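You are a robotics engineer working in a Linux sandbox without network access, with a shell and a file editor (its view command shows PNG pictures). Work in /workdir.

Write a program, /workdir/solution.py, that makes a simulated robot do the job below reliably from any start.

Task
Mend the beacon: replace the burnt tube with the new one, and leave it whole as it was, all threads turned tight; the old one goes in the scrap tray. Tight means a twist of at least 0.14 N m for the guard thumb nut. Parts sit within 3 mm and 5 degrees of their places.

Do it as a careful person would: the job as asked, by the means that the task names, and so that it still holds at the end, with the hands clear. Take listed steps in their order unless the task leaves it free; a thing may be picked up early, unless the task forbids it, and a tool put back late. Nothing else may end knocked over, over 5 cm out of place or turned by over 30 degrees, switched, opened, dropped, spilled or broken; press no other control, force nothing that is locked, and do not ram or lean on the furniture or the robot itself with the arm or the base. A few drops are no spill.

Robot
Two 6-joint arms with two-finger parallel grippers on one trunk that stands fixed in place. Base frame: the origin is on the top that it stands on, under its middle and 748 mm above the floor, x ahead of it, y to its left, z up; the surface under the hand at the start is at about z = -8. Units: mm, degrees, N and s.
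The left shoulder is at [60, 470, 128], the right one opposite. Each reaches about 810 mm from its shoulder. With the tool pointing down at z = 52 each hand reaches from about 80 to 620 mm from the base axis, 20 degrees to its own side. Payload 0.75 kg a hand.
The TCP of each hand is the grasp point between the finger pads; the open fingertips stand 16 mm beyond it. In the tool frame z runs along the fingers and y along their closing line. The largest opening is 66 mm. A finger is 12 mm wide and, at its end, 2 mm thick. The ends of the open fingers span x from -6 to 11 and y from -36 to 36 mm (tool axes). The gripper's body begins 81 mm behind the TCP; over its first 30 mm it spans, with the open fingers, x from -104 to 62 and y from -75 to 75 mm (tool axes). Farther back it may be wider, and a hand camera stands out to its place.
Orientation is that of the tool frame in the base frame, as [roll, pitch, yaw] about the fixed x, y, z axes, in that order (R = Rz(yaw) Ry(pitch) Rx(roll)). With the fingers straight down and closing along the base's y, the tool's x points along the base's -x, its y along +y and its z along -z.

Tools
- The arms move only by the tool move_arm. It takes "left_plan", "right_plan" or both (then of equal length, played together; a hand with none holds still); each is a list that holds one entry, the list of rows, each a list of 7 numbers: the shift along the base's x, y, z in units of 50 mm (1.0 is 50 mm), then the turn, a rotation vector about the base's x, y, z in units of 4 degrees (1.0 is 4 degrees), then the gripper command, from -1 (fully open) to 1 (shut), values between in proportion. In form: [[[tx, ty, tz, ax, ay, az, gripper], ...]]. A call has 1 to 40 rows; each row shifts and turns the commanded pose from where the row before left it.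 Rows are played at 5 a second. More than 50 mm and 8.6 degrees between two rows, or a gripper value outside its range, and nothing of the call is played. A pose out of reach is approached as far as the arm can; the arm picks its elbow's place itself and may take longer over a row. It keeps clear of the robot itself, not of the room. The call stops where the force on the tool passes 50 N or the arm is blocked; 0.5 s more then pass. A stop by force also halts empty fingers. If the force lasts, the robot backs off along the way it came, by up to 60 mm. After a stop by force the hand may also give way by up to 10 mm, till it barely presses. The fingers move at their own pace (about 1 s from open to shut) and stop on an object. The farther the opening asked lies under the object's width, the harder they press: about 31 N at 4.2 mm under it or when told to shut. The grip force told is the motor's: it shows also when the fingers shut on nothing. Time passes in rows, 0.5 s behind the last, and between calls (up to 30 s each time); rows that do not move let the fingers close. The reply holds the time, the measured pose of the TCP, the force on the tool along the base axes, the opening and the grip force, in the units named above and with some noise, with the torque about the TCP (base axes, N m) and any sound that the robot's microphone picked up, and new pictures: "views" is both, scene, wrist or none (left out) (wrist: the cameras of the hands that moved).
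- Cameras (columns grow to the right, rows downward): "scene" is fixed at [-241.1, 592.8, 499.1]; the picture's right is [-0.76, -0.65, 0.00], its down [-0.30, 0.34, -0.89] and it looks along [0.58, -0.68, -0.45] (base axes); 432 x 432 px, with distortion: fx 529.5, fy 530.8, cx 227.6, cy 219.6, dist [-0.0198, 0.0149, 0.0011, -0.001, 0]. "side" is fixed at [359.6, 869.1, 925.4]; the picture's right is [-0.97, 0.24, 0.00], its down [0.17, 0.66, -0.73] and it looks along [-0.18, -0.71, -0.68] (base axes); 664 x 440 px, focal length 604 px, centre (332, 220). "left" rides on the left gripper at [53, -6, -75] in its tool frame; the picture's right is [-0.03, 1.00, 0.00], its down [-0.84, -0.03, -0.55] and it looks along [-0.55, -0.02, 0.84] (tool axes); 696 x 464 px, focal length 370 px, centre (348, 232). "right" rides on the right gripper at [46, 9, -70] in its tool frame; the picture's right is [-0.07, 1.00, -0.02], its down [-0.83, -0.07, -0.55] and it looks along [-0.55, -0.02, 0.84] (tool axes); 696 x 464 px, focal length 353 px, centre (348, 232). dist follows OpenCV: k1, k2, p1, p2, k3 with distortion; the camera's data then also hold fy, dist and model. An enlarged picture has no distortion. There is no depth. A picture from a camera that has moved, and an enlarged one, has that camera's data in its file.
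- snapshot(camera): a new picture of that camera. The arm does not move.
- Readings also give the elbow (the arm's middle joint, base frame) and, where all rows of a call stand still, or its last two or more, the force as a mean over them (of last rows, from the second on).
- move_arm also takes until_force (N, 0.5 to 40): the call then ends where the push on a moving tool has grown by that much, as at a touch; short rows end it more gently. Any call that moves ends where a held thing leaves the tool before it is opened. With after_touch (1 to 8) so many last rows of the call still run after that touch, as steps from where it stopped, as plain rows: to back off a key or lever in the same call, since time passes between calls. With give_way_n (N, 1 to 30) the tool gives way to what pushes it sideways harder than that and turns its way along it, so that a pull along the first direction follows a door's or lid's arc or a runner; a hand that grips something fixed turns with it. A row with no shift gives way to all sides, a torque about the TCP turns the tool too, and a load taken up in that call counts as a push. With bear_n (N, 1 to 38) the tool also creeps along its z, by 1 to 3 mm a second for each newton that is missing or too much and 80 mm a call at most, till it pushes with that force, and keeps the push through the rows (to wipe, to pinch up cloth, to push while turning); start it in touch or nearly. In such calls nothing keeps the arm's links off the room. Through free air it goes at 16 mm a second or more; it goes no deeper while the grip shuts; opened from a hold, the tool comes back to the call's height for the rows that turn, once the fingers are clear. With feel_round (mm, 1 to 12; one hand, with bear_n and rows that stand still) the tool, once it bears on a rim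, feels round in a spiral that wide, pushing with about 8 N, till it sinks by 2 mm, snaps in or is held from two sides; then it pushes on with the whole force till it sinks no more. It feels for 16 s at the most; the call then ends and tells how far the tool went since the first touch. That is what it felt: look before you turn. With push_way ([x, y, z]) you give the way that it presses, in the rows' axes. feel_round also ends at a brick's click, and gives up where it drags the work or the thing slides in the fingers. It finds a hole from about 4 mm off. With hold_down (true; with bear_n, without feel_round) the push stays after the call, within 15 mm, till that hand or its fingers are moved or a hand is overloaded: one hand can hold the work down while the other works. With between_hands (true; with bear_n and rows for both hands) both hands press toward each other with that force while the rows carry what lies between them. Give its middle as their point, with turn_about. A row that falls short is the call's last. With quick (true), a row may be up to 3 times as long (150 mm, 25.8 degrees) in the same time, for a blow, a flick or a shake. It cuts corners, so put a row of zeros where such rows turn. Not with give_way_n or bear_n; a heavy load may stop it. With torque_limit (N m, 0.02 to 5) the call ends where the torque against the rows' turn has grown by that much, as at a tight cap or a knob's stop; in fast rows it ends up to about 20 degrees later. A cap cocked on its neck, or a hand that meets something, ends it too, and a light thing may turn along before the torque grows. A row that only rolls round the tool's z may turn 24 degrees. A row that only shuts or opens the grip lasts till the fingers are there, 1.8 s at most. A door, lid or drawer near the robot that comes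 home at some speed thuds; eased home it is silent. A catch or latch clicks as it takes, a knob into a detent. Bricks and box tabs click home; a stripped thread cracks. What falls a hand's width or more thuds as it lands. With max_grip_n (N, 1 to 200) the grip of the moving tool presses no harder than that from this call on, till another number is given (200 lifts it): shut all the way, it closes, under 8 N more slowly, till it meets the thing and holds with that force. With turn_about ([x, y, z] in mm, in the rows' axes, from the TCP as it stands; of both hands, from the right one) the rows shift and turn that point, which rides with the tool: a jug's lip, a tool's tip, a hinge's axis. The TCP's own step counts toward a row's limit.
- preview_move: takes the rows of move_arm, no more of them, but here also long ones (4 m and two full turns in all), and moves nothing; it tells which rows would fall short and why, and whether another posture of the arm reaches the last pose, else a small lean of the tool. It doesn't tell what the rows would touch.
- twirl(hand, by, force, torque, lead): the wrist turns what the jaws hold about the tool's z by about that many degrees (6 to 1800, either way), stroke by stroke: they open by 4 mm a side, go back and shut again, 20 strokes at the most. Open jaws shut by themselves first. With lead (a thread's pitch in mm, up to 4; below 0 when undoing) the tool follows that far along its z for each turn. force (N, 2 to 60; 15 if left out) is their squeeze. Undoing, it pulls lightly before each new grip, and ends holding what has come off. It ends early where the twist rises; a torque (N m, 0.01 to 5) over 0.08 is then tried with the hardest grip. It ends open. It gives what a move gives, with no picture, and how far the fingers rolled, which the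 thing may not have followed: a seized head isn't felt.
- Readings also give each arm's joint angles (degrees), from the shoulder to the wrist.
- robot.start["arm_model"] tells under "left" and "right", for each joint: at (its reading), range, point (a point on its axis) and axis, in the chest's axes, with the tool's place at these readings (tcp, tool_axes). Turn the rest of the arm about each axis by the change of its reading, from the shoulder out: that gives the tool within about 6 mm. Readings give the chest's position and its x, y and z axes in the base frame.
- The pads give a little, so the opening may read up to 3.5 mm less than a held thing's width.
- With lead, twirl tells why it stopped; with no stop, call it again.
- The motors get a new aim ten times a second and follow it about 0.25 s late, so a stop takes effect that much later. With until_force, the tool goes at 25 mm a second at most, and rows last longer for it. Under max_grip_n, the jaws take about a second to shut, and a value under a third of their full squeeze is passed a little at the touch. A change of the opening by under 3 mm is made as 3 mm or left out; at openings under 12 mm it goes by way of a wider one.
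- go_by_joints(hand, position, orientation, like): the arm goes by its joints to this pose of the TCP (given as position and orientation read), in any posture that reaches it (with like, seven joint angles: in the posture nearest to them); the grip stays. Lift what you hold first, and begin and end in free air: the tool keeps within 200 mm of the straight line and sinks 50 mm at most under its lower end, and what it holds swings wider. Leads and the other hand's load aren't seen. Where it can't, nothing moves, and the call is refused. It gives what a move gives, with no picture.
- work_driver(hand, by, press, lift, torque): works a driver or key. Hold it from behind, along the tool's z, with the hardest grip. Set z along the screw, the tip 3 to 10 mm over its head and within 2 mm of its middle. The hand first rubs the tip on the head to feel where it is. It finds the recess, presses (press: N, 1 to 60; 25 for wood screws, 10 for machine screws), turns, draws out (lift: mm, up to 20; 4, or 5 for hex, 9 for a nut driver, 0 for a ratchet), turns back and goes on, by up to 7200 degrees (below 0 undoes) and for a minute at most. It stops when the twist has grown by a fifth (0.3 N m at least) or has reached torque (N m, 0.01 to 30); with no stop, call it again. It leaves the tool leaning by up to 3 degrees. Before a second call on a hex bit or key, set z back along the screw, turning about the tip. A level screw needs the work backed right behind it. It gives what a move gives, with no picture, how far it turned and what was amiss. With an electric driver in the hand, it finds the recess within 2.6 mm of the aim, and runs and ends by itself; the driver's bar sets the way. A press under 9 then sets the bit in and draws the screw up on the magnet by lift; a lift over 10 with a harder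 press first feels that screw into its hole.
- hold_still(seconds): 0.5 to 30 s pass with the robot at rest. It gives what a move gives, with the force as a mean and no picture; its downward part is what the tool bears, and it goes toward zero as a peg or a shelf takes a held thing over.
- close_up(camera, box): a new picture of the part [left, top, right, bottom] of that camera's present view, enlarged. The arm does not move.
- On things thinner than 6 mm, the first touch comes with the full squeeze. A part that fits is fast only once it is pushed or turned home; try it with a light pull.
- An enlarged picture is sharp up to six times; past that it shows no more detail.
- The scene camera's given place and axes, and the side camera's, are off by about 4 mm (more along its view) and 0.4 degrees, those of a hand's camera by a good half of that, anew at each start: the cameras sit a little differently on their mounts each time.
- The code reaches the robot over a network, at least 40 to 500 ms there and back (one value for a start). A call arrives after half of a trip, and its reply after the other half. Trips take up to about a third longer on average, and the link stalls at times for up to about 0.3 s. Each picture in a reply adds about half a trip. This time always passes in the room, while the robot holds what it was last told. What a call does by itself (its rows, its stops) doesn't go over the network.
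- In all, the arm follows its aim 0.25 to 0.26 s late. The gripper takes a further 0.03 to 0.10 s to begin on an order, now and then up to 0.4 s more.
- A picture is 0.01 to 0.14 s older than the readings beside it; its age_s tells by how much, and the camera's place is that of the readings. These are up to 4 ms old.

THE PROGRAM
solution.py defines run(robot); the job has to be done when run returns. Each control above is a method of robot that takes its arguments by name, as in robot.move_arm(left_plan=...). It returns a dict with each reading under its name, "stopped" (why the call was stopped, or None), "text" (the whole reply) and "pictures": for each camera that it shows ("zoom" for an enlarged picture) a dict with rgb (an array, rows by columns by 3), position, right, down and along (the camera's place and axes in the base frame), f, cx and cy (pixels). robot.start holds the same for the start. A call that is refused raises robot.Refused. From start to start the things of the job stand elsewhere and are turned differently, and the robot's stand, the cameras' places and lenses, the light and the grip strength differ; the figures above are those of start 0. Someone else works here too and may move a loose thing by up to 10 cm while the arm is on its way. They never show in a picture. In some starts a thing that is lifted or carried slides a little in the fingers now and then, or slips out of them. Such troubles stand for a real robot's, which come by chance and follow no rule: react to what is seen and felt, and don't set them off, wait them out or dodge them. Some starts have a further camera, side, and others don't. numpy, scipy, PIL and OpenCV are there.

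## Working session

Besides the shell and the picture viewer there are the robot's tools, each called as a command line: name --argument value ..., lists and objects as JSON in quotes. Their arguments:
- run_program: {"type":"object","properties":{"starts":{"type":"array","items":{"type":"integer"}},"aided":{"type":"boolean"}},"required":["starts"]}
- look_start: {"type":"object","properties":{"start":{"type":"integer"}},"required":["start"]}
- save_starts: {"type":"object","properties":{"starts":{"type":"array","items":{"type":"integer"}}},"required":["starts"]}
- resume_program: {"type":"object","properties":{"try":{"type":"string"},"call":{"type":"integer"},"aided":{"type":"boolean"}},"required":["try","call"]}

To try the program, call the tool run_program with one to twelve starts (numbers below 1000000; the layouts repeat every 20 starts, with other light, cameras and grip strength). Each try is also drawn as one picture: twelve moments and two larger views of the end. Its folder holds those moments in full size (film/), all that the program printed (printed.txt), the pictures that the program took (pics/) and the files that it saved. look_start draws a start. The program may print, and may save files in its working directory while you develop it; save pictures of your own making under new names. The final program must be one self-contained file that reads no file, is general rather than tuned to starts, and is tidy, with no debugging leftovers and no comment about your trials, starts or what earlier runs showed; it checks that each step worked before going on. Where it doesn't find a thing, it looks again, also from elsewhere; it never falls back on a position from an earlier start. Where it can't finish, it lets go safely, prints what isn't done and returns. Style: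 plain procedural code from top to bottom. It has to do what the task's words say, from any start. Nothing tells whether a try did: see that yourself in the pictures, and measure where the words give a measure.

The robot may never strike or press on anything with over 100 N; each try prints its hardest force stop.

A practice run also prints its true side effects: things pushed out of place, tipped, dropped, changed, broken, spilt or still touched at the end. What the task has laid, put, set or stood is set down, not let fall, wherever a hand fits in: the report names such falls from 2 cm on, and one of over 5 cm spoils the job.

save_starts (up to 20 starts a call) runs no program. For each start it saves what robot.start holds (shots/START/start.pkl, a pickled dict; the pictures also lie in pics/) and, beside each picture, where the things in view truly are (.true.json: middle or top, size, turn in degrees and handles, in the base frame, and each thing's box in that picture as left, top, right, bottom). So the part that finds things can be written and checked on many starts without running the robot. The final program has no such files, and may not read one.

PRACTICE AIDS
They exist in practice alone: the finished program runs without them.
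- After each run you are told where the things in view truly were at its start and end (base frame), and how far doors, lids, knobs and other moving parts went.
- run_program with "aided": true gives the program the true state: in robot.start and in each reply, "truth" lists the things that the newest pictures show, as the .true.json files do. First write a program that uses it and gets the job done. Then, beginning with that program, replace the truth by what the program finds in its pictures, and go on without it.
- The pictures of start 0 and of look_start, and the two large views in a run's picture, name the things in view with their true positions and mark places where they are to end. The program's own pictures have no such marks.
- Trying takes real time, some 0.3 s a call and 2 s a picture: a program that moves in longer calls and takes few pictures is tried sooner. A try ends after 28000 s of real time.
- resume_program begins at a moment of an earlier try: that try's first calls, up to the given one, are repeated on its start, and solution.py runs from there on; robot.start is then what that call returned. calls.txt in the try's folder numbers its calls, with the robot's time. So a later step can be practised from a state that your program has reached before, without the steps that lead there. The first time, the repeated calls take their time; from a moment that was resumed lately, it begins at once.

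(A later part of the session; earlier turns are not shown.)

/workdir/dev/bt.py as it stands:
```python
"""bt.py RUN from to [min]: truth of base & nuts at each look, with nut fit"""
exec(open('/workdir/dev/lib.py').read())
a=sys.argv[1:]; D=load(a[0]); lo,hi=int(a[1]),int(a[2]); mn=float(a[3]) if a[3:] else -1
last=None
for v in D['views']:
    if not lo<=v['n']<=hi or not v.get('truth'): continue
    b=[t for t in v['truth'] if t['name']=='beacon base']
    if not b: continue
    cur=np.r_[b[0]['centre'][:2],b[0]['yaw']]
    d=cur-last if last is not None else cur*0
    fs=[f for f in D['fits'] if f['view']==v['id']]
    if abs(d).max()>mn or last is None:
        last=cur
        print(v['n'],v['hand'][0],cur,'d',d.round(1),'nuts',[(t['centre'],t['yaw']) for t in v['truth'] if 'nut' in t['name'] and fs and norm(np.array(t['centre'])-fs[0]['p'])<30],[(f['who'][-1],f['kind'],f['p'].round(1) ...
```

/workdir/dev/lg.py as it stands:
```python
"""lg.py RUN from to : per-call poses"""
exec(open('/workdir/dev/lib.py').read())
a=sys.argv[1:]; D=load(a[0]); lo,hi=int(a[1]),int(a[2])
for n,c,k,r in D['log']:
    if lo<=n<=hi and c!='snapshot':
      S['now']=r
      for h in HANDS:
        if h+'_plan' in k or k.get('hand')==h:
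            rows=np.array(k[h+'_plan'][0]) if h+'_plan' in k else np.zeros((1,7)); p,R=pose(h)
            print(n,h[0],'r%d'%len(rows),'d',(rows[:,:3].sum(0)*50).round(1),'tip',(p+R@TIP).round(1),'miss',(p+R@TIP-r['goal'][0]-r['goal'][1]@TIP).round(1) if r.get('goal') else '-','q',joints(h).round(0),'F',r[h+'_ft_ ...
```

View /workdir/dev/t.png

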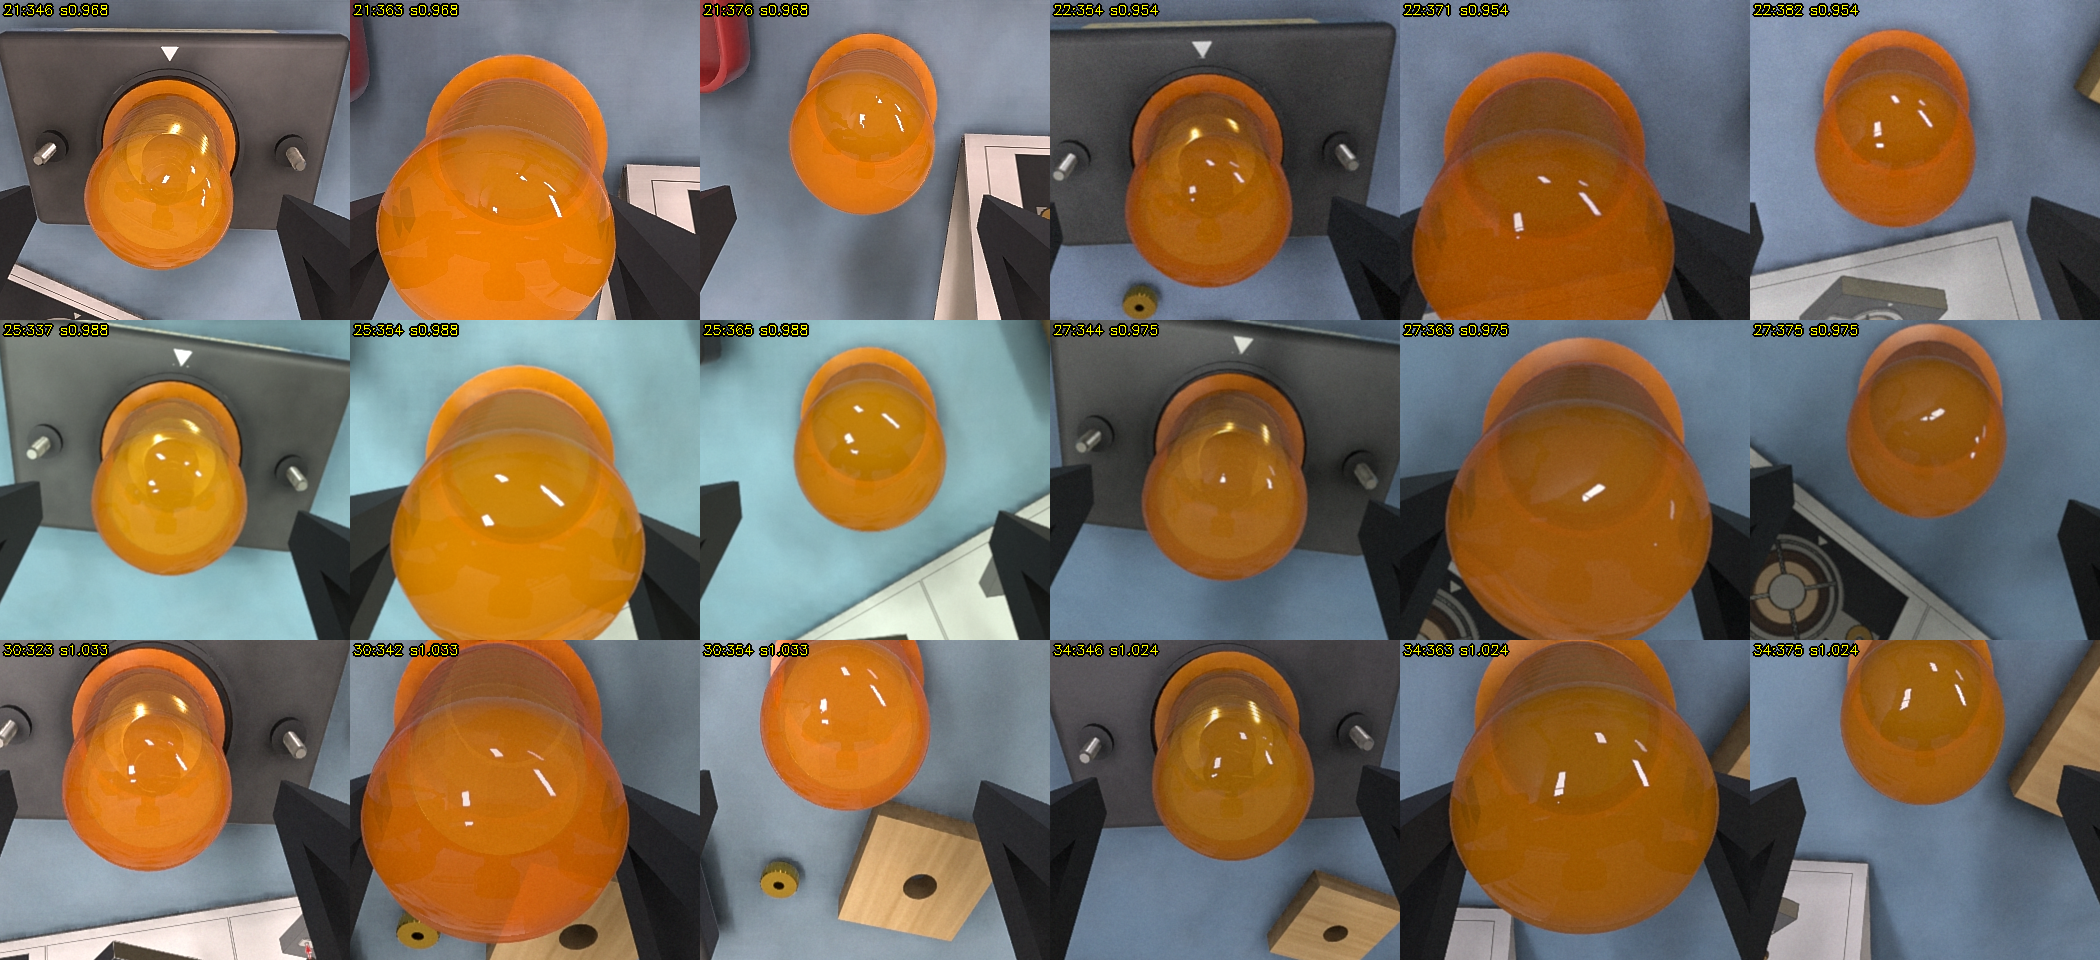

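```bash
cd /workdir && cut -c1-150 runs/036_start23/say.txt | grep -v "MARK\|choose"; python dev/lg.py 036_start23 0 2000 | grep -i "force\|block" | cut -c1-260
```

```text
[52 88s]   look_round() -> None
[54 103s]   find(left new tube) -> <tube [167.8 295.3  14.2] yaw 87.1 tilt 102.6 m 0.96>
[82 138s]   find(left new tube) -> <tube [101.5 130.7   5. ] yaw 179.3 tilt 0.1 m 0.77>
[82 138s]   stand_tube() -> <tube [101.5 130.7   5. ] yaw 179.3 tilt 0.1 m 0.77>
[87 149s]   sight_on_beacon(right nut 60) -> <nut [254.8 -51.7  36. ] yaw -76.3 tilt 0.1 m 0.94>
[106 171s]   wrench(right -1) -> False
[133 292s]   spin(right -1) -> 3.61
[154 315s]   lift_nut(right first nut) -> True
[154 315s]   turn_off(right first nut <nut [254.8 -51.7  36. ] yaw -76.3 tilt 0.1 m 0.94>) -> True
[168 329s]   take_off(right first nut 60) -> None
[174 340s]   sight_on_beacon(left nut -60) -> <nut [227.3  65.1  35.3] yaw -76.6 tilt 0.1 m 0.92>
[193 362s]   wrench(left -1) -> False
[211 421s]   !  stopped in row 33 (left hand): the held thing left the tool; the comma [-0.01, -0.02]
[224 457s]   !  stopped in row 3 (left hand): the held thing left the tool; the comman [-0.05, -0.07]
[235 484s]   !  stopped in row 3 (left hand): the held thing left the tool; the comman [-0.06, -0.05]
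[256 530s]   spin(left -1) -> 3.22
[274 551s]   lift_nut(left second nut) -> True
[274 551s]   turn_off(left second nut <nut [227.3  65.1  35.3] yaw -76.6 tilt 0.1 m 0.92>) -> True
[290 565s]   take_off(left second nut -60) -> None
[295 573s]   sight_on_beacon(left guard 0) -> <guard [251.7   9.4  33. ] yaw -85.0 tilt 0.1 m 0.76>
[323 600s]   take_off(left guard) -> None
[327 606s]   sight_on_beacon(left dome 0) -> <dome [250.7   9.1  28.6] yaw -86.9 tilt 0.3 m 0.98>
[359 635s]   take_off(left dome) -> None
[363 640s]   sight_on_beacon(left lens 0) -> <lens [251.7  10.2  28.6] yaw -85.2 tilt 0.3 m 0.91>
[390 666s]   take_off(left lens) -> None
[395 671s]   sight_on_beacon(left ring 0) -> <ring [252.1   9.9  31.7] yaw -85.2 tilt 0.2 m 0.82>
[426 700s]   take_off(left ring) -> None
[465 742s]   !  stopped in row 2 (left hand): the force on the tool passed its limit a [-0.04, 0.04]
[471 754s]   pull_tube() -> False
[513 804s]   ! pop  [-0.23, 0.03]
[518 814s]   pull_tube() -> True
[550 856s]   scrap_tube() -> None
[554 864s]   find(left new tube) -> <tube [101.5 130.7   4.7] yaw 0.0 tilt 0.0 m 0.83>
[554 864s]   stand_tube() -> <tube [101.5 130.7   4.7] yaw 0.0 tilt 0.0 m 0.83>
[601 923s]   sink(left [258.99  16.86  49.5 ] A) -> True
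[608 932s]   ! snap  [-0.03, 0.07]
[611 936s]   push_home(left) -> None
[618 944s]   sight_on_beacon(left tube 0) -> <tube [254.6  16.3  28.4] yaw -85.3 tilt 1.0 m 0.84>
[618 944s]   put_on(left new tube) -> None
[647 970s]   sink(left [258.28  15.78  51.16] A) -> True
[672 990s]   sink(left [258.4   15.62  50.56] A) -> True
[680 997s]   sight_on_beacon(left ring 0) -> <ring [253.8  17.1  31.7] yaw -85.2 tilt 0.3 m 0.80>
[680 997s]   put_on(left ring) -> None
[711 1026s]   sink(left [257.3   15.85  75.81] A) -> True
[745 1055s]   sink(left [257.46  15.82  75.61] A) -> True
[752 1062s]   sight_on_beacon(left lens 0) -> <lens [254.1  16.1  28.6] yaw -85.3 tilt 0.4 m 0.91>
[752 1062s]   put_on(left lens) -> None
[784 1091s]   sink(left [258.28  16.1   88.36] A) -> True
[820 1122s]   sink(left [258.17  15.77  87.89] A) -> True
[827 1129s]   sight_on_beacon(left dome 0) -> <dome [254.3  16.1  28.7] yaw -85.3 tilt 0.3 m 0.98>
[827 1129s]   put_on(left dome) -> None
[859 1159s]   sink(left [255.99  16.02 126.71] A) -> False
[877 1173s]   sink(left [256.03  16.19 126.94] A) -> True
[895 1187s]   sink(left [256.57  16.12 126.84] A) -> True
[902 1196s]   sight_on_beacon(left guard 0) -> <guard [253.5  16.9  33.2] yaw -85.4 tilt 0.1 m 0.74>
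[902 1196s]   put_on(left guard) -> None
[932 1229s]   sink(right [258.88 -46.58  57.06] A) -> True
[939 1237s]   sight_on_beacon(right nut 60) -> <nut [257.2 -44.6  35.4] yaw -85.9 tilt 0.3 m 0.74>
[939 1237s]   put_on(right first nut 60) -> None
[942 1240s]   sight_on_beacon(right nut 60) -> <nut [257.8 -47.8  43.7] yaw -85.5 tilt 0.2 m 0.78>
[1000 1400s]   find_base(right) -> None
[1003 1406s]   sight_on_beacon(right nut 60) -> <nut [255.7 -14.2  35.4] yaw -113.6 tilt 0.1 m 0.86>
[1019 1420s]   !  stopped in row 3 (right hand): the torque grew by the amount asked; th [0.0, -0.21]
[1024 1424s]   spin(right 1) -> 4.81
[1030 1436s]   !  stopped in row 16 (right hand): the torque grew by the amount asked; t [0.02, -0.14]
[1031 1438s]   wrench(right 1 0.24) -> True
[1038 1445s]   !  stopped in row 3 (right hand): the torque grew by the amount asked; th [0.0, -0.26]
[1039 1446s]   wrench(right 1 0.17) -> True
[1043 1451s]   turn_tight(right <nut [255.7 -14.2  35.4] yaw -113.6 tilt 0.1 m 0.86>) -> True
[1043 1451s]   screw_on(first nut) -> None
[1076 1486s]   sink(left [305.25  95.42  57.89] A) -> True
[1083 1493s]   sight_on_beacon(left nut -60) -> <nut [303.9  93.1  38.2] yaw -113.0 tilt 0.1 m 0.93>
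[1083 1493s]   put_on(left second nut -60) -> None
[1086 1496s]   sight_on_beacon(left nut -60) -> <nut [304.   93.3  38.1] yaw -113.1 tilt 0.1 m 0.95>
[1126 1606s]   !  stopped in row 27 (left hand): the torque grew by the amount asked; th [-0.2, -0.03]
[1132 1611s]   spin(left 1) -> 5.06
[1138 1618s]   !  stopped in row 5 (left hand): the torque grew by the amount asked; the [-0.27, -0.05]
[1139 1619s]   wrench(left 1 0.24) -> True
[1147 1628s]   !  stopped in row 5 (left hand): the torque grew by the amount asked; the [-0.3, -0.04]
[1148 1629s]   wrench(left 1 0.17) -> True
[1152 1633s]   turn_tight(left <nut [304.   93.3  38.1] yaw -113.1 tilt 0.1 m 0.95>) -> True
[1152 1633s]   screw_on(second nut) -> None
[1154 1637s] real 1536.6064462661743 cpu 66.877596708
465 r r2 d [1.5 1.  5.3] tip [252.8  15.3  37.7] miss - q [61. 32. 99. 59. 21. 99.] F [0.3, 1.0, -0.8] T 0.04 w 21.5 32.9 stopped in row 2 (left hand): the force on the tool passed its limit at 50 N (the readings are from after the stop); the commanded pose is
```

```bash
cd /workdir && python dev/bt.py 036_start23 0 2000 5 | head -40; python dev/pl.py 036 | cut -c1-220
```

```text
4 l [241.   7. -76.] d [ 0.  0. -0.] nuts [] [('sight_beacon', 'base', [245.1, 9.8, 20.6], -76, 0.79), ('<genexpr>', 'tube', [222.2, -54.3, 14.6], 147, 0.57)]
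232 l [248.   8. -82.] d [ 7.  1. -6.] nuts [([239.0, 67.0, 47.0], 95.0)] [('sight_nut', 'nut', [240.6, 64.3, 39.3], -80, 0.84), ('sight_nut', 'base', [240.8, 65.6, 28.1], -82, 0.65)]
492 r [252.  14. -85.] d [ 4.  6. -3.] nuts [] [('follow_base', 'base', [252.2, 11.0, 27.7], -86, 0.24), ('follow_base', 'base', [252.0, 14.3, 27.6], -86, 0.69)]
984 r [ 272.   27. -104.] d [ 20.  13. -19.] nuts [([258.0, -31.0, 43.0], -33.0)] [('sight_nut', 'nut', [256.9, -30.2, 34.4], -85, 0.78), ('sight_nut', 'base', [256.8, -30.5, 30.9], -97, 0.13)]
991 r [ 280.   41. -114.] d [  8.  14. -10.] nuts [([256.0, -14.0, 43.0], -42.0)] [('sight_nut', 'nut', [258.7, -19.6, 34.5], -85, 0.36)]
20 404 433 steps 3 pop F [0.4, -0.3, -9.1] FL0 [-0.4, 0.5, 28.8] FL [-0.1, 1.1, 29.9] dR [0.2 0.8 3. ] dL [0. 0. 0.] rot [ 0.2 -0.2  0.6] Ltip [-1.  7.  9.] to [100, -95] w 21.1
21 439 474 steps 7 pop F [-0.6, -5.6, -14.4] FL0 [1.1, -0.9, 31.2] FL [0.7, -0.9, 32.0] dR [0.1 0.1 2.2] dL [0. 0. 0.] rot [ 0.1  0.1 -0.5] Ltip [3. 2. 8.] to [51, -130] w 20.9
22 455 487 steps 10 None F [0.0, 0.6, -21.6] FL0 [-1.6, 1.7, 30.9] FL [-1.3, 1.5, 34.4] dR [-0.6  0.4  2.6] dL [-0.  0. -0.] rot [-0.4 -0.2  0. ] Ltip [0. 2. 7.] to [75, -105] w 20.5
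22 503 531 steps 9 pop F [-0.5, -1.0, -21.4] FL0 [-1.9, 0.3, 28.4] FL [-1.4, 3.1, 30.3] dR [-1.1  0.5  1. ] dL [ 0.1 -0.1  0. ] rot [-0.1 -0.3  0.2] Ltip [1. 4. 9.] to [76, -105] w 20.8
23 426 456 steps 9 None F [-1.5, 2.8, -23.1] FL0 [-2.9, 3.0, 30.1] FL [-3.5, 2.8, 29.6] dR [0.3 0.  1. ] dL [-0.  -0.1  0. ] rot [ 0.1  0.3 -0.1] Ltip [-3.  2. 10.] to [94, -90] w 21.5
23 471 499 steps 14 pop F [0.1, 2.3, -23.6] FL0 [-1.8, 0.0, 29.1] FL [-1.5, 9.4, 34.2] dR [2.3 2.6 5. ] dL [2.7 1.7 0.2] rot [ 0.6  0.2 -0.3] Ltip [0. 1. 9.] to [95, -90] w 21.5
24 509 539 steps 12 None F [1.2, -4.4, -27.6] FL0 [-0.2, -5.8, 29.5] FL [-0.8, -0.1, 31.0] dR [0.6 1.2 2. ] dL [0. 0. 0.] rot [0.4 0.1 0. ] Ltip [1. 3. 8.] to [80, -105] w 21.1
24 557 589 steps 12 None F [-0.5, -7.9, -27.9] FL0 [1.1, -5.5, 27.2] FL [1.4, -1.9, 29.2] dR [0.4 0.6 1.6] dL [0. 0. 0.] rot [-0.1 -0.3  0.3] Ltip [1. 3. 8.] to [80, -105] w 21.1
24 607 636 steps 10 pop F [1.9, -1.0, -21.9] FL0 [-2.1, -2.7, 28.4] FL [-3.4, -1.3, 30.3] dR [1.1 0.8 1.7] dL [0. 0. 0.] rot [ 0.1 -0.4  0.1] Ltip [1. 3. 8.] to [80, -105] w 21.1
25 435 467 steps 9 pop F [-3.5, -1.1, -20.4] FL0 [3.9, -7.0, 24.2] FL [2.7, -5.9, 25.8] dR [ 0.4 -0.4  4.9] dL [0. 0. 0.] rot [ 0.1  0.9 -0.1] Ltip [-2.  1.  7.] to [135, -44] w 21.4
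27 443 472 steps 8 pop F [-0.4, -2.7, -16.3] FL0 [-0.5, -5.3, 30.8] FL [-0.1, -3.0, 31.5] dR [0.3 0.2 1.9] dL [0. 0. 0.] rot [0.6 0.3 0.4] Ltip [1. 1. 6.] to [80, -75] w 21.2
34 445 473 steps 10 None F [-3.0, -6.9, -26.1] FL0 [2.7, -2.0, 31.7] FL [1.2, -1.5, 31.8] dR [ 0.2 -0.5  2.7] dL [0.  0.  0.1] rot [-0.3  0.1  0. ] Ltip [1. 2. 7.] to [75, -105] w 22.2
34 489 519 steps 7 pop F [-2.5, -4.4, -15.5] FL0 [1.7, -5.5, 31.0] FL [3.5, -6.2, 30.6] dR [ 0.4 -0.3  2.5] dL [0.  0.1 0.1] rot [-0.2  0.2  0. ] Ltip [ 1. -0.  6.] to [80, -100] w 22.2
35 483 513 steps 15 None F [-0.1, 1.3, 1.0] FL0 [1.5, -2.4, 28.1] FL [1.7, -3.6, 27.6] dR [0.5 1.3 3.2] dL [ 0.3  0.6 -0. ] rot [ 0.6  0.3 -0.1] Ltip [2. 1. 7.] to [90, -80] w 21.4
35 533 563 steps 6 pop F [-1.5, 0.6, -14.8] FL0 [-0.9, -2.5, 31.6] FL [-0.4, -4.0, 29.8] dR [0.1 0.3 0.3] dL [0. 0. 0.] rot [-0.1 -0.5  0.2] Ltip [2. 1. 7.] to [90, -80] w 21.6
36 470 503 steps 5 pop F [-2.1, -4.5, -12.2] FL0 [2.4, -4.1, 26.0] FL [1.4, 0.9, 28.6] dR [0.  0.2 3.1] dL [0. 0. 0.] rot [0.2 0.2 0. ] Ltip [-2.  1.  6.] to [131, -74] w 21.1
38 502 532 steps 14 pop F [0.9, -0.5, -24.2] FL0 [3.8, -4.6, 29.4] FL [2.8, -2.4, 30.4] dR [0.4 0.5 6.5] dL [ 0. -0.  0.] rot [ 0.5  1.7 -0.3] Ltip [-1.  3.  8.] to [125, -54] w 20.4
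```

```bash
cd /workdir && sed -n '/^def press/,/^# ----/p' src/p1*; python dev/lg.py 036_start23 438 471 | cut -c1-190; python dev/lg.py 036_start24 536 554 | cut -c1-190
```

```text
def press(hand, p, R, force, point=TIP):
    """Keep a pose against something while a point of the tool bears on it with a force."""
    goal = joints_for(hand, p, R)
    at, now_R, axes, pivots = chain(hand, goal)
    push = np.cross(axes, at + now_R @ point - pivots) @ force / 1000 / STIFFNESS
    return play(hand, plan_rows(hand, goal, 6, push)[0] + [row(hand)])


def ease(hand):
    """Take back the push that the motors have built up."""
    (p, R), (slack_p, slack_R) = S["aim"][hand], aim_with(hand, S["play"][hand].mean(0))
    shift, rotation = slack_p - p, turn_vector(slack_R @ R.T)
    count = int(norm(shift) / 10 + norm(rotation) / 5) + 1
    play(hand, [row(hand, shift / count, rotation / count)] * count)


def rise(hand, by, step=30):
    p, R = pose(hand)
    move(hand, p + UP * by, R, step)
438 l r1 d [-1.1  0.1 -4.9] tip [249.1  13.6  38.4] miss [-1.3 -0.6  2.4] q [ -59.   27.  112. -104.   21.  -56.] F [-1.7, -0.2, 4.4] T 0.04 w 61.2 0.0  
439 l r1 d [ 1.2  0.7 -5.1] tip [250.4  11.7  38.7] miss [ 0.1 -2.4  5.3] q [ -59.   28.  112. -107.   21.  -53.] F [-0.8, 0.8, 7.2] T 0.07 w 61.2 0.1  
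440 l r1 d [ 0.   2.5 -4.7] tip [250.7  11.8  38.5] miss [ 0.4 -2.4  4.9] q [ -59.   28.  112. -107.   21.  -54.] F [-2.4, 1.8, 11.5] T -0.05 w 61.2 0.0  
441 l r3 d [-5.7  3.2 -3.1] tip [250.7  13.9  38.3] miss - q [ -59.   27.  112. -104.   21.  -57.] F [1.5, -1.2, 12.1] T -0.01 w 61.4 0.3  
442 l r4 d [ -2.7   7.5 -14.6] tip [249.5  13.9  37.7] miss - q [ -59.   27.  112. -104.   21.  -57.] F [-1.1, 0.6, 20.8] T -0.15 w 61.4 0.2  
443 l r4 d [  0.5   8.4 -13.1] tip [248.7  14.1  37.6] miss - q [ -59.   27.  112. -104.   21.  -58.] F [-3.6, 3.2, 31.4] T 0.14 w 61.4 0.4  
444 r r2 d [0. 0. 0.] tip [ 307.6 -331.   317.9] miss - q [ 30.   1.  70.  -1. 107.  28.] F [-0.1, 1.1, 0.5] T -0.02 w 37.8 0.1  
445 r r16 d [ -68.7  294.2 -190.1] tip [250.  -28.  133.1] miss [-0.7  0.4  6.1] q [ 58.  15. 102.  41.  31. 116.] F [1.0, -2.0, 1.1] T 0.12 w 37.8 0.1  
446 r r4 d [ -1.5   5.8 -67.5] tip [248.3 -17.4  68.2] miss [-2.4  0.9 -2.7] q [ 59.  24. 104.  54.  24. 103.] F [0.8, 0.6, 2.8] T 0.02 w 37.8 0.1  
447 r r1 d [ 5.9 -2.4  0.3] tip [249.8 -18.4  67.8] miss [-0.9 -0.1 -0.4] q [ 59.  24. 104.  55.  24. 101.] F [0.5, 0.8, 2.1] T 0.01 w 37.8 0.0  
449 r r2 d [ -0.8  24.8 -14.1] tip [249.   -0.1  49.4] miss [-2.6 -2.  -0.7] q [ 61.  28. 102.  57.  22. 100.] F [-2.5, -4.6, 2.1] T 0.04 w 37.8 0.1  
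450 r r1 d [5.6 0.8 0.2] tip [251.7   3.5  49.3] miss [ 0.1  1.6 -0.2] q [ 61.  29. 101.  57.  22. 100.] F [-2.4, -4.5, 1.0] T 0.03 w 37.8 0.1  
452 r r1 d [-3.7  4.4 -4.1] tip [252.8   5.2  47. ] miss [ 1.2 -1.1  1.9] q [ 61.  29. 100.  57.  22. 100.] F [-1.9, -5.6, 1.8] T 0.0 w 37.8 0.1  
453 r r1 d [-1.2  3.  -4.1] tip [251.4   7.8  42.2] miss [-0.3 -0.4 -0.8] q [ 61.  30. 100.  58.  21.  99.] F [-2.3, -4.1, 2.4] T 0.02 w 37.8 0.2  
454 r r1 d [ 0.2  4.1 -3. ] tip [251.8  12.7  39.6] miss [0.2 0.9 0.6] q [61. 31. 99. 59. 21. 98.] F [-2.0, -3.8, 2.6] T 0.02 w 37.8 0.1  
455 r r1 d [-0.1  1.  -3.3] tip [252.3  14.1  36.3] miss [ 0.6  0.1 -0.3] q [ 61.  32.  99.  57.  21. 100.] F [-2.1, -5.9, 1.3] T 0.08 w 37.8 0.1  
456 r r2 d [0. 0. 0.] tip [251.1  14.9  36.3] miss - q [61. 32. 99. 58. 21. 99.] F [-1.5, -4.7, 2.0] T -0.07 w 21.5 33.1  
457 r r3 d [ 6.1  2.3 18.7] tip [251.   14.9  36.5] miss - q [61. 32. 99. 58. 21. 99.] F [-0.6, 2.7, -8.5] T -0.09 w 21.5 33.4  
458 r r2 d [1.6 1.3 5.1] tip [251.   14.9  36.5] miss - q [61. 32. 99. 59. 21. 99.] F [1.1, 6.1, -14.3] T -0.04 w 21.5 33.6  
459 r r2 d [1.6 1.3 5.1] tip [251.   14.8  36.5] miss - q [61. 32. 99. 58. 21. 99.] F [1.2, 7.2, -17.3] T -0.06 w 21.5 33.2  
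460 r r2 d [1.6 1.2 5.2] tip [251.   14.9  36.6] miss - q [61. 32. 99. 59. 21. 98.] F [0.4, 1.5, -13.1] T 0.0 w 21.5 33.3  
461 r r2 d [1.6 0.9 4.9] tip [251.   14.9  36.6] miss - q [61. 32. 99. 59. 21. 99.] F [0.0, 5.4, -17.0] T -0.04 w 21.5 32.7  
462 r r2 d [1.5 1.4 5.5] tip [251.1  15.   36.8] miss - q [61. 32. 99. 59. 21. 99.] F [0.2, 2.6, -19.5] T 0.05 w 21.5 33.0  
463 r r2 d [1.5 1.1 5.2] tip [251.1  14.9  36.8] miss - q [61. 32. 99. 59. 21. 99.] F [-0.7, 2.8, -20.2] T 0.09 w 21.5 32.5  
464 r r2 d [1.5 1.  5.3] tip [251.4  14.9  37.3] miss - q [ 61.  32.  99.  58.  21. 100.] F [-1.5, 2.8, -23.1] T 0.05 w 21.5 33.1  
465 r r2 d [1.5 1.  5.3] tip [252.8  15.3  37.7] miss - q [61. 32. 99. 59. 21. 99.] F [0.3, 1.0, -0.8] T 0.04 w 21.5 32.9 stopped in row 2 (left hand): the force on the tool passed its limit
466 r r1 d [0. 0. 0.] tip [252.8  15.3  37.7] miss - q [61. 32. 99. 59. 21. 99.] F [1.3, 0.6, -0.4] T 0.1 w 21.5 33.3  
467 r r2 d [0. 0. 0.] tip [252.2  14.7  37.2] miss - q [61. 32. 99. 58. 21. 99.] F [0.5, -0.7, -0.3] T 0.01 w 37.4 0.2  
468 r r4 d [ -0.1 -47.7  46.2] tip [248.4 -29.2  81.8] miss [-2.7  0.9  0.5] q [ 58.  21. 105.  51.  26. 105.] F [3.4, 5.7, -2.3] T 0.01 w 37.4 0.0  
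469 l r7 d [  5.6 -25.3  47.9] tip [254.9  -6.3  74.9] miss - q [ -59.   26.  109. -106.   22.  -57.] F [1.0, 0.3, -2.7] T 0.07 w 61.2 0.1  
470 l r4 d [ 2.4 17.8 73.1] tip [253.9   4.3 149.6] miss [  5.2 -24.8  42. ] q [-58.  15. 107. -74.  23. -92.] F [-0.3, -1.0, -1.6] T -0.05 w 61.2 0.1  
471 l r19 d [ 85.9 341.3 203.4] tip [333.4 358.8 352.9] miss [  6.7 -21.2  38.9] q [-20.  12.  52.  -2. 125. -22.] F [-5.2, 1.9, -6.2] T 0.04 w 61.2 0.0  
536 r r1 d [ 0.5  6.6 -0.5] tip [157.1 175.5  45.9] miss [-0.4  0.3  1.4] q [  83.   49.   65.  -11.   23. -162.] F [-0.8, -8.2, 1.1] T -0.05 w 37.4 0.0  
537 r r1 d [ 1.1  1.1 -5.6] tip [158.6 177.6  40.7] miss [ 0.3 -0.3 -0.8] q [  83.   50.   64.  -11.   24. -162.] F [-1.9, -8.7, 0.5] T -0.01 w 37.4 0.0  
538 r r1 d [-0.1  3.3 -0.6] tip [158.9 180.4  39.9] miss [0.1 0.5 0.9] q [  83.   51.   63.  -11.   24. -162.] F [-2.1, -9.2, 0.5] T -0.06 w 37.4 0.0  
539 r r2 d [0. 0. 0.] tip [158.9 181.2  40.3] miss - q [  83.   51.   63.  -11.   24. -163.] F [-1.9, -8.2, 1.7] T -0.04 w 21.1 33.2  
540 r r3 d [-8.5  6.  26.9] tip [158.8 181.2  40.5] miss - q [  83.   51.   63.  -12.   23. -163.] F [1.5, 2.4, -10.6] T -0.02 w 21.1 33.3  
541 r r3 d [-0.7  2.   8.4] tip [159.1 181.2  40.5] miss - q [  83.   51.   63.  -11.   23. -163.] F [1.0, 4.4, -7.4] T -0.08 w 21.1 33.3  
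542 r r3 d [0.2 1.9 8.6] tip [159.  181.2  40.5] miss - q [  83.   51.   63.  -11.   23. -163.] F [1.2, -2.9, -15.1] T 0.09 w 21.1 32.9  
543 r r3 d [-0.3  1.8  8.6] tip [159.1 181.2  40.7] miss - q [  83.   51.   63.  -11.   24. -163.] F [0.6, -1.8, -13.4] T -0.07 w 21.1 33.1  
544 r r3 d [-0.3  1.6  8.6] tip [159.  181.3  40.9] miss - q [  83.   51.   63.  -11.   23. -163.] F [0.7, 1.1, -14.1] T -0.08 w 21.1 33.3  
545 r r3 d [-0.3  1.5  8.7] tip [159.1 181.3  40.9] miss - q [  83.   51.   63.  -11.   23. -163.] F [0.2, -0.8, -15.4] T -0.14 w 21.1 32.9  
546 r r3 d [-0.3  1.4  8.7] tip [159.1 181.4  41.1] miss - q [  83.   51.   63.  -11.   23. -162.] F [0.4, 0.6, -19.4] T -0.04 w 21.1 33.4  
547 r r3 d [-0.3  1.3  8.7] tip [159.4 182.1  41.9] miss - q [  83.   51.   63.  -11.   23. -163.] F [0.1, -1.0, -19.1] T -0.25 w 21.1 32.2  
548 r r3 d [-0.4  1.2  8.8] tip [159.4 182.2  42.1] miss - q [  83.   51.   63.  -11.   23. -163.] F [1.5, -1.2, -24.0] T 0.02 w 21.1 33.8  
549 r r3 d [-0.4  1.   8.8] tip [159.4 182.3  42.2] miss - q [  83.   51.   63.  -11.   23. -163.] F [1.1, -1.1, -22.9] T -0.18 w 21.1 32.8  
550 r r3 d [-0.4  0.9  8.8] tip [159.5 182.4  42.4] miss - q [  83.   51.   63.  -11.   23. -163.] F [1.2, -4.4, -27.6] T -0.17 w 21.1 33.0  
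551 r r3 d [-0.4  0.8  8.9] tip [159.1 182.4  42.2] miss - q [  83.   51.   63.  -11.   23. -163.] F [0.4, -1.1, -1.1] T 0.02 w 21.1 33.3 stopped in row 2 (right hand): the arm was blocked; 
552 r r1 d [0. 0. 0.] tip [159.1 182.3  42.2] miss - q [  83.   51.   63.  -11.   23. -163.] F [0.1, -1.9, -0.8] T 0.02 w 21.1 33.3  
553 r r2 d [0. 0. 0.] tip [158.8 183.7  43.5] miss - q [  83.   51.   63.  -11.   23. -163.] F [-0.1, 4.6, 0.3] T 0.0 w 36.9 0.2  
554 r r4 d [-16.2 -47.2  44.8] tip [147.4 137.3  82.5] miss [ 0.2 -0.4 -2.9] q [  84.   39.   75.  -12.   23. -161.] F [1.2, 7.8, -1.6] T 0.06 w 36.9 0.1  
```

```bash
cd /workdir && python dev/lg.py 036_start22 486 499 | cut -c1-200; python dev/lg.py 036_start34 478 485 | cut -c1-200;  python dev/lg.py 036_start35 513 529 | cut -c1-200; python dev/lg.py 036_start24 598 603 | cut -c1-200; python dev/pl.py 034 | cut -c1-170; python dev/pl.py 035 | cut -c1-170
```

```text
486 r r1 d [-1.   0.1 -1. ] tip [154.5 210.8  38.9] miss [ 0.5  0.2 -1.1] q [  84.   58.   51.  -16.   33. -165.] F [-1.5, -9.5, 0.3] T -0.04 w 37.0 0.0  
487 r r2 d [0. 0. 0.] tip [154.3 211.3  38.9] miss - q [  84.   58.   51.  -15.   33. -165.] F [-2.1, -10.3, 0.8] T -0.02 w 20.5 33.4  
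488 r r3 d [-7.5  7.3 38.6] tip [154.  211.3  39.6] miss - q [  84.   58.   50.  -16.   33. -165.] F [0.9, 0.2, -15.0] T 0.05 w 20.5 33.4  
489 r r3 d [-0.3  1.9  8.8] tip [153.9 211.3  39.8] miss - q [  85.   58.   50.  -16.   33. -165.] F [1.6, -1.6, -15.4] T 0.05 w 20.5 33.3  
490 r r3 d [-0.3  1.7  8.9] tip [153.8 211.3  39.9] miss - q [  85.   58.   50.  -16.   33. -165.] F [2.3, 11.1, -14.0] T -0.08 w 20.5 33.0  
491 r r3 d [-0.3  1.6  8.9] tip [153.7 211.3  39.9] miss - q [  85.   58.   50.  -16.   33. -165.] F [0.2, 4.3, -18.0] T 0.02 w 20.5 32.8  
492 r r3 d [-0.3  1.5  9. ] tip [153.7 211.6  40.4] miss - q [  85.   58.   50.  -16.   33. -165.] F [1.1, -0.1, -16.8] T -0.08 w 20.5 33.1  
493 r r3 d [-0.3  1.4  9. ] tip [153.5 211.7  40.3] miss - q [  85.   58.   50.  -16.   33. -166.] F [0.6, -0.6, -16.3] T -0.13 w 20.5 33.3  
494 r r3 d [-0.3  1.2  9. ] tip [153.7 211.7  40.3] miss - q [  85.   58.   50.  -16.   34. -165.] F [2.0, 3.5, -20.7] T -0.09 w 20.5 32.8  
495 r r3 d [-0.4  1.1  9.1] tip [153.8 211.7  41.5] miss - q [  85.   58.   50.  -16.   34. -165.] F [-0.9, -2.4, -17.3] T -0.13 w 20.5 33.0  
496 r r3 d [-0.4  1.   9.1] tip [153.7 211.7  41.5] miss - q [  85.   58.   50.  -16.   34. -165.] F [0.0, 0.6, -21.6] T -0.09 w 20.5 32.7  
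497 r r3 d [-0.4  0.9  9.1] tip [153.9 211.6  42.2] miss - q [  85.   58.   50.  -16.   34. -165.] F [0.2, 2.4, 3.7] T -0.01 w 20.5 33.2 stopped in row 3 (right hand): the arm was blocked; the command
498 r r1 d [0. 0. 0.] tip [153.9 211.6  42.2] miss - q [  85.   58.   50.  -16.   34. -165.] F [0.2, 3.2, 1.4] T -0.01 w 20.5 32.8  
499 r r2 d [0. 0. 0.] tip [154.1 211.9  42.5] miss - q [  85.   58.   50.  -16.   34. -165.] F [0.4, 0.6, 1.0] T 0.01 w 36.6 0.0  
478 r r3 d [0.8 1.1 9.6] tip [297.  182.1  40.6] miss - q [ 69.  59.  48.   6.  29. 169.] F [0.0, 0.4, -19.6] T 0.18 w 22.2 33.4  
479 r r3 d [0.7 1.  9.6] tip [297.2 182.5  40.9] miss - q [ 69.  59.  48.   7.  30. 168.] F [-2.6, -1.9, -21.4] T 0.02 w 22.2 32.7  
480 r r3 d [0.7 0.9 9.6] tip [297.  182.2  42.6] miss - q [ 69.  59.  48.   6.  30. 169.] F [-3.3, -7.7, -23.9] T 0.27 w 22.2 32.7  
481 r r3 d [0.6 0.7 9.7] tip [297.  182.3  42.7] miss - q [ 69.  59.  48.   6.  30. 169.] F [-1.5, -1.3, -24.3] T 0.09 w 22.2 32.8  
482 r r3 d [0.6 0.6 9.7] tip [297.  182.4  42.9] miss - q [ 69.  59.  48.   6.  30. 169.] F [-3.0, -6.9, -26.1] T 0.13 w 22.2 32.6  
483 r r3 d [0.5 0.5 9.7] tip [296.8 182.7  42.7] miss - q [ 69.  59.  48.   7.  30. 168.] F [0.0, 1.5, 2.3] T 0.05 w 22.2 33.1 stopped in row 3 (right hand): the arm was blocked; the commanded pose is
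484 r r1 d [0. 0. 0.] tip [296.8 182.7  42.7] miss - q [ 69.  59.  48.   7.  30. 168.] F [1.3, 3.9, 0.5] T 0.08 w 22.2 32.7  
485 r r2 d [0. 0. 0.] tip [296.3 183.   42.7] miss - q [ 69.  59.  48.   7.  30. 168.] F [-1.4, 1.4, 0.5] T -0.05 w 38.1 0.0  
513 r r2 d [0. 0. 0.] tip [161.7  53.6  40.1] miss - q [ 71.  32.  96.  57.  24. 104.] F [-1.2, -5.7, 3.0] T -0.02 w 21.4 32.3  
514 r r3 d [ 8.1  2.9 17.7] tip [161.6  53.7  40.1] miss - q [ 71.  32.  96.  57.  24. 104.] F [-1.4, -1.0, -7.1] T -0.03 w 21.4 32.0  
515 r r2 d [1.3 1.5 5.3] tip [161.6  53.7  40.1] miss - q [ 71.  32.  96.  57.  24. 104.] F [-0.5, -0.6, -9.1] T 0.16 w 21.4 32.1  
516 r r2 d [1.3 1.5 5.3] tip [161.6  53.7  40.3] miss - q [ 71.  32.  96.  57.  24. 103.] F [0.0, -2.0, -11.7] T -0.02 w 21.4 31.9  
517 r r2 d [1.3 1.4 5.4] tip [161.7  53.8  40.3] miss - q [ 71.  32.  96.  57.  24. 104.] F [-2.7, -0.9, -13.6] T 0.02 w 21.4 31.8  
518 r r2 d [1.3 1.4 5.4] tip [161.6  53.8  40.5] miss - q [ 71.  32.  96.  57.  24. 104.] F [-1.0, -1.8, -13.3] T 0.03 w 21.4 31.9  
519 r r2 d [1.3 1.3 5.4] tip [161.6  53.9  41.6] miss - q [ 71.  32.  96.  57.  24. 104.] F [-2.4, -2.0, -18.0] T 0.16 w 21.4 32.1  
520 r r2 d [1.3 1.2 5.4] tip [161.6  54.   41.7] miss - q [ 71.  32.  96.  57.  24. 104.] F [-1.5, -2.6, -17.9] T 0.15 w 21.4 31.6  
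521 r r2 d [1.3 1.2 5.5] tip [161.6  54.3  42. ] miss - q [ 71.  32.  96.  57.  24. 103.] F [-1.4, -3.8, -19.5] T 0.11 w 21.4 32.2  
522 r r2 d [1.2 1.1 5.5] tip [161.6  54.3  42.1] miss - q [ 71.  32.  96.  57.  24. 104.] F [-1.8, -6.6, -19.7] T 0.23 w 21.4 32.0  
523 r r2 d [1.2 1.1 5.5] tip [161.9  54.3  42.6] miss - q [ 71.  32.  96.  58.  24. 103.] F [-1.2, -2.2, -20.8] T 0.06 w 21.4 32.2  
524 r r2 d [1.2 1.  5.5] tip [161.9  54.3  42.7] miss - q [ 71.  32.  96.  57.  24. 104.] F [-0.5, -5.3, -22.4] T 0.21 w 21.4 32.0  
525 r r2 d [1.2 0.9 5.6] tip [162.   54.6  43.1] miss - q [ 71.  32.  96.  58.  24. 103.] F [-1.5, -4.0, -23.5] T 0.24 w 21.4 32.0  
526 r r2 d [1.2 0.9 5.6] tip [162.   54.6  43.1] miss - q [ 71.  32.  96.  58.  24. 103.] F [-3.2, -7.5, -26.0] T 0.22 w 21.4 31.7  
527 r r11 d [-21.4 -18.6 -77.8] tip [162.1  55.   43.3] miss - q [ 71.  32.  96.  58.  24. 103.] F [-0.1, 1.3, 1.0] T 0.23 w 21.4 31.9  
528 r r2 d [0. 0. 0.] tip [161.8  55.7  43.9] miss - q [ 71.  32.  96.  58.  24. 103.] F [-0.1, 3.1, -0.8] T 0.0 w 37.6 0.0  
529 r r4 d [  7.8 -49.7  41.2] tip [169.2   7.8  83.1] miss [-0.3 -1.5 -2.1] q [ 67.  21. 104.  52.  28. 107.] F [2.3, 6.6, -1.7] T 0.0 w 37.6 0.1  
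598 r r3 d [-0.4  1.2  8.7] tip [158.9 180.8  40.9] miss - q [  83.   51.   63.  -12.   24. -162.] F [-0.4, -9.7, -25.1] T -0.03 w 21.1 32.9  
599 r r3 d [-0.4  1.   8.8] tip [159. 181.  41.] miss - q [  83.   51.   63.  -12.   24. -162.] F [1.7, -7.7, -26.6] T -0.08 w 21.1 33.0  
600 r r3 d [-0.4  0.9  8.8] tip [159.  181.1  41.2] miss - q [  83.   51.   63.  -13.   24. -162.] F [-0.5, -7.9, -27.9] T -0.08 w 21.1 33.0  
601 r r3 d [-0.4  0.8  8.8] tip [158.8 181.2  41.1] miss - q [  83.   51.   63.  -12.   24. -162.] F [0.8, -0.4, -0.7] T 0.01 w 21.1 33.2 stopped in row 3 (right hand): the arm was blocked; the comman
602 r r1 d [0. 0. 0.] tip [158.7 181.2  41.1] miss - q [  83.   51.   63.  -12.   24. -162.] F [0.4, -2.3, -0.4] T 0.05 w 21.1 33.1  
603 r r2 d [0. 0. 0.] tip [158.8 181.6  41.8] miss - q [  83.   51.   63.  -13.   24. -162.] F [0.1, 0.3, 0.1] T -0.05 w 36.9 0.1  
10 448 480 steps 2 pop F [-12.7, -16.5, -14.4] FL0 [11.3, -12.1, 28.8] FL [10.0, -11.8, 29.1] dR [-0.4 -0.6  0.3] dL [0. 0. 0.] rot [-0.1 -0.2  0.2] Ltip [-2.  1.  8.] to
11 418 445 steps 5 pop F [2.0, -1.6, -14.1] FL0 [0.9, 1.0, 0.5] FL [-0.9, 4.1, 4.3] dR [-0.2  3.3  4. ] dL [-0.7  0.6  0.1] rot [ 0.8 -0.6  0.5] Ltip [1. 2. 9.] to [69, -
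12 424 452 steps 10 pop F [-9.8, -26.4, -23.8] FL0 [6.9, -14.2, 33.1] FL [3.0, -4.0, 43.8] dR [0.6 2.8 3. ] dL [0.5 1.4 0.5] rot [ 1.2  1.6 -0.9] Ltip [1. 3. 8.] to [100,
13 466 498 steps 6 pop F [-5.3, -17.0, -11.4] FL0 [10.3, -13.0, 30.7] FL [6.0, -8.2, 35.2] dR [1.  1.  8.5] dL [0.  0.3 0.1] rot [ 0.9  4.5 -1.6] Ltip [-1.  1.  9.] to [1
15 486 514 steps 13 pop F [-6.5, -17.9, -21.3] FL0 [0.7, -19.8, 27.2] FL [0.4, -7.3, 35.7] dR [1.9 5.6 6.7] dL [1.5 1.4 0.5] rot [ 1.4  3.6 -3.5] Ltip [1. 3. 8.] to [90, 
17 414 442 steps 9 pop F [-8.7, -17.1, -15.5] FL0 [1.6, -8.1, 32.6] FL [1.8, -3.7, 34.4] dR [1.7 1.4 4.5] dL [0.3 0.3 0.1] rot [ 1.5  2.6 -1.7] Ltip [4. 8. 8.] to [91, -9
18 506 536 steps 7 pop F [-4.8, -17.7, -18.3] FL0 [9.6, -12.7, 28.9] FL [3.8, -0.5, 36.8] dR [1.1 1.  8.7] dL [0.9 1.2 0.5] rot [ 1.2  3.7 -1.6] Ltip [-1.  1.  9.] to [12
19 430 457 steps 15 None F [0.6, 1.8, -5.0] FL0 [2.4, -15.7, 31.8] FL [4.2, -12.3, 34.0] dR [2.3 5.5 5.9] dL [2.3 3.1 0.9] rot [ 1.6  2.7 -3.2] Ltip [2. 1. 8.] to [80, -8
19 476 505 steps 4 pop F [-4.3, -9.3, -7.2] FL0 [-1.7, 0.5, 43.1] FL [-1.3, -0.2, 42.9] dR [-0.8  1.8  5.7] dL [0. 0. 0.] rot [ 0.6  0.5 -0.2] Ltip [-2.  7.  7.] to [79, 
6 407 433 steps 13 None F [-5.2, -10.8, -35.0] FL0 [1.5, -10.7, 30.7] FL [0.4, 2.8, 41.5] dR [2.4 4.8 4.5] dL [1.2 2.  0.6] rot [ 1.8  2.3 -2.4] Ltip [1. 3. 7.] to [95, -
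6 452 485 steps 8 pop F [-3.6, -14.2, -22.8] FL0 [2.8, -18.3, 26.1] FL [0.0, -7.2, 35.8] dR [0.7 1.3 2. ] dL [-0.2  0.9  0.4] rot [ 0.6  1.6 -1.1] Ltip [0. 2. 7.] to [95,
7 463 492 steps 12 pop F [-6.6, -23.3, -20.6] FL0 [-0.7, -10.4, 29.6] FL [-0.1, -1.3, 34.5] dR [2.1 2.9 5.4] dL [0.8 1.1 0.2] rot [ 0.9  3.5 -2.5] Ltip [4. 6. 8.] to [86,
8 406 434 steps 3 pop F [1.5, -0.3, -9.5] FL0 [0.7, -0.3, 0.2] FL [-0.2, 0.1, 0.2] dR [-0.7  2.5  2. ] dL [-0.1  0.   0.1] rot [ 0.5 -0.4  0.8] Ltip [4. 4. 9.] to [55, -1
9 462 491 steps 9 pop F [-4.0, -18.5, -20.6] FL0 [0.9, -11.0, 33.0] FL [0.9, -2.5, 38.7] dR [1.1 2.8 4.2] dL [0.4 0.7 0.2] rot [ 0.7  2.  -1.6] Ltip [1. 1. 8.] to [85, -7
```

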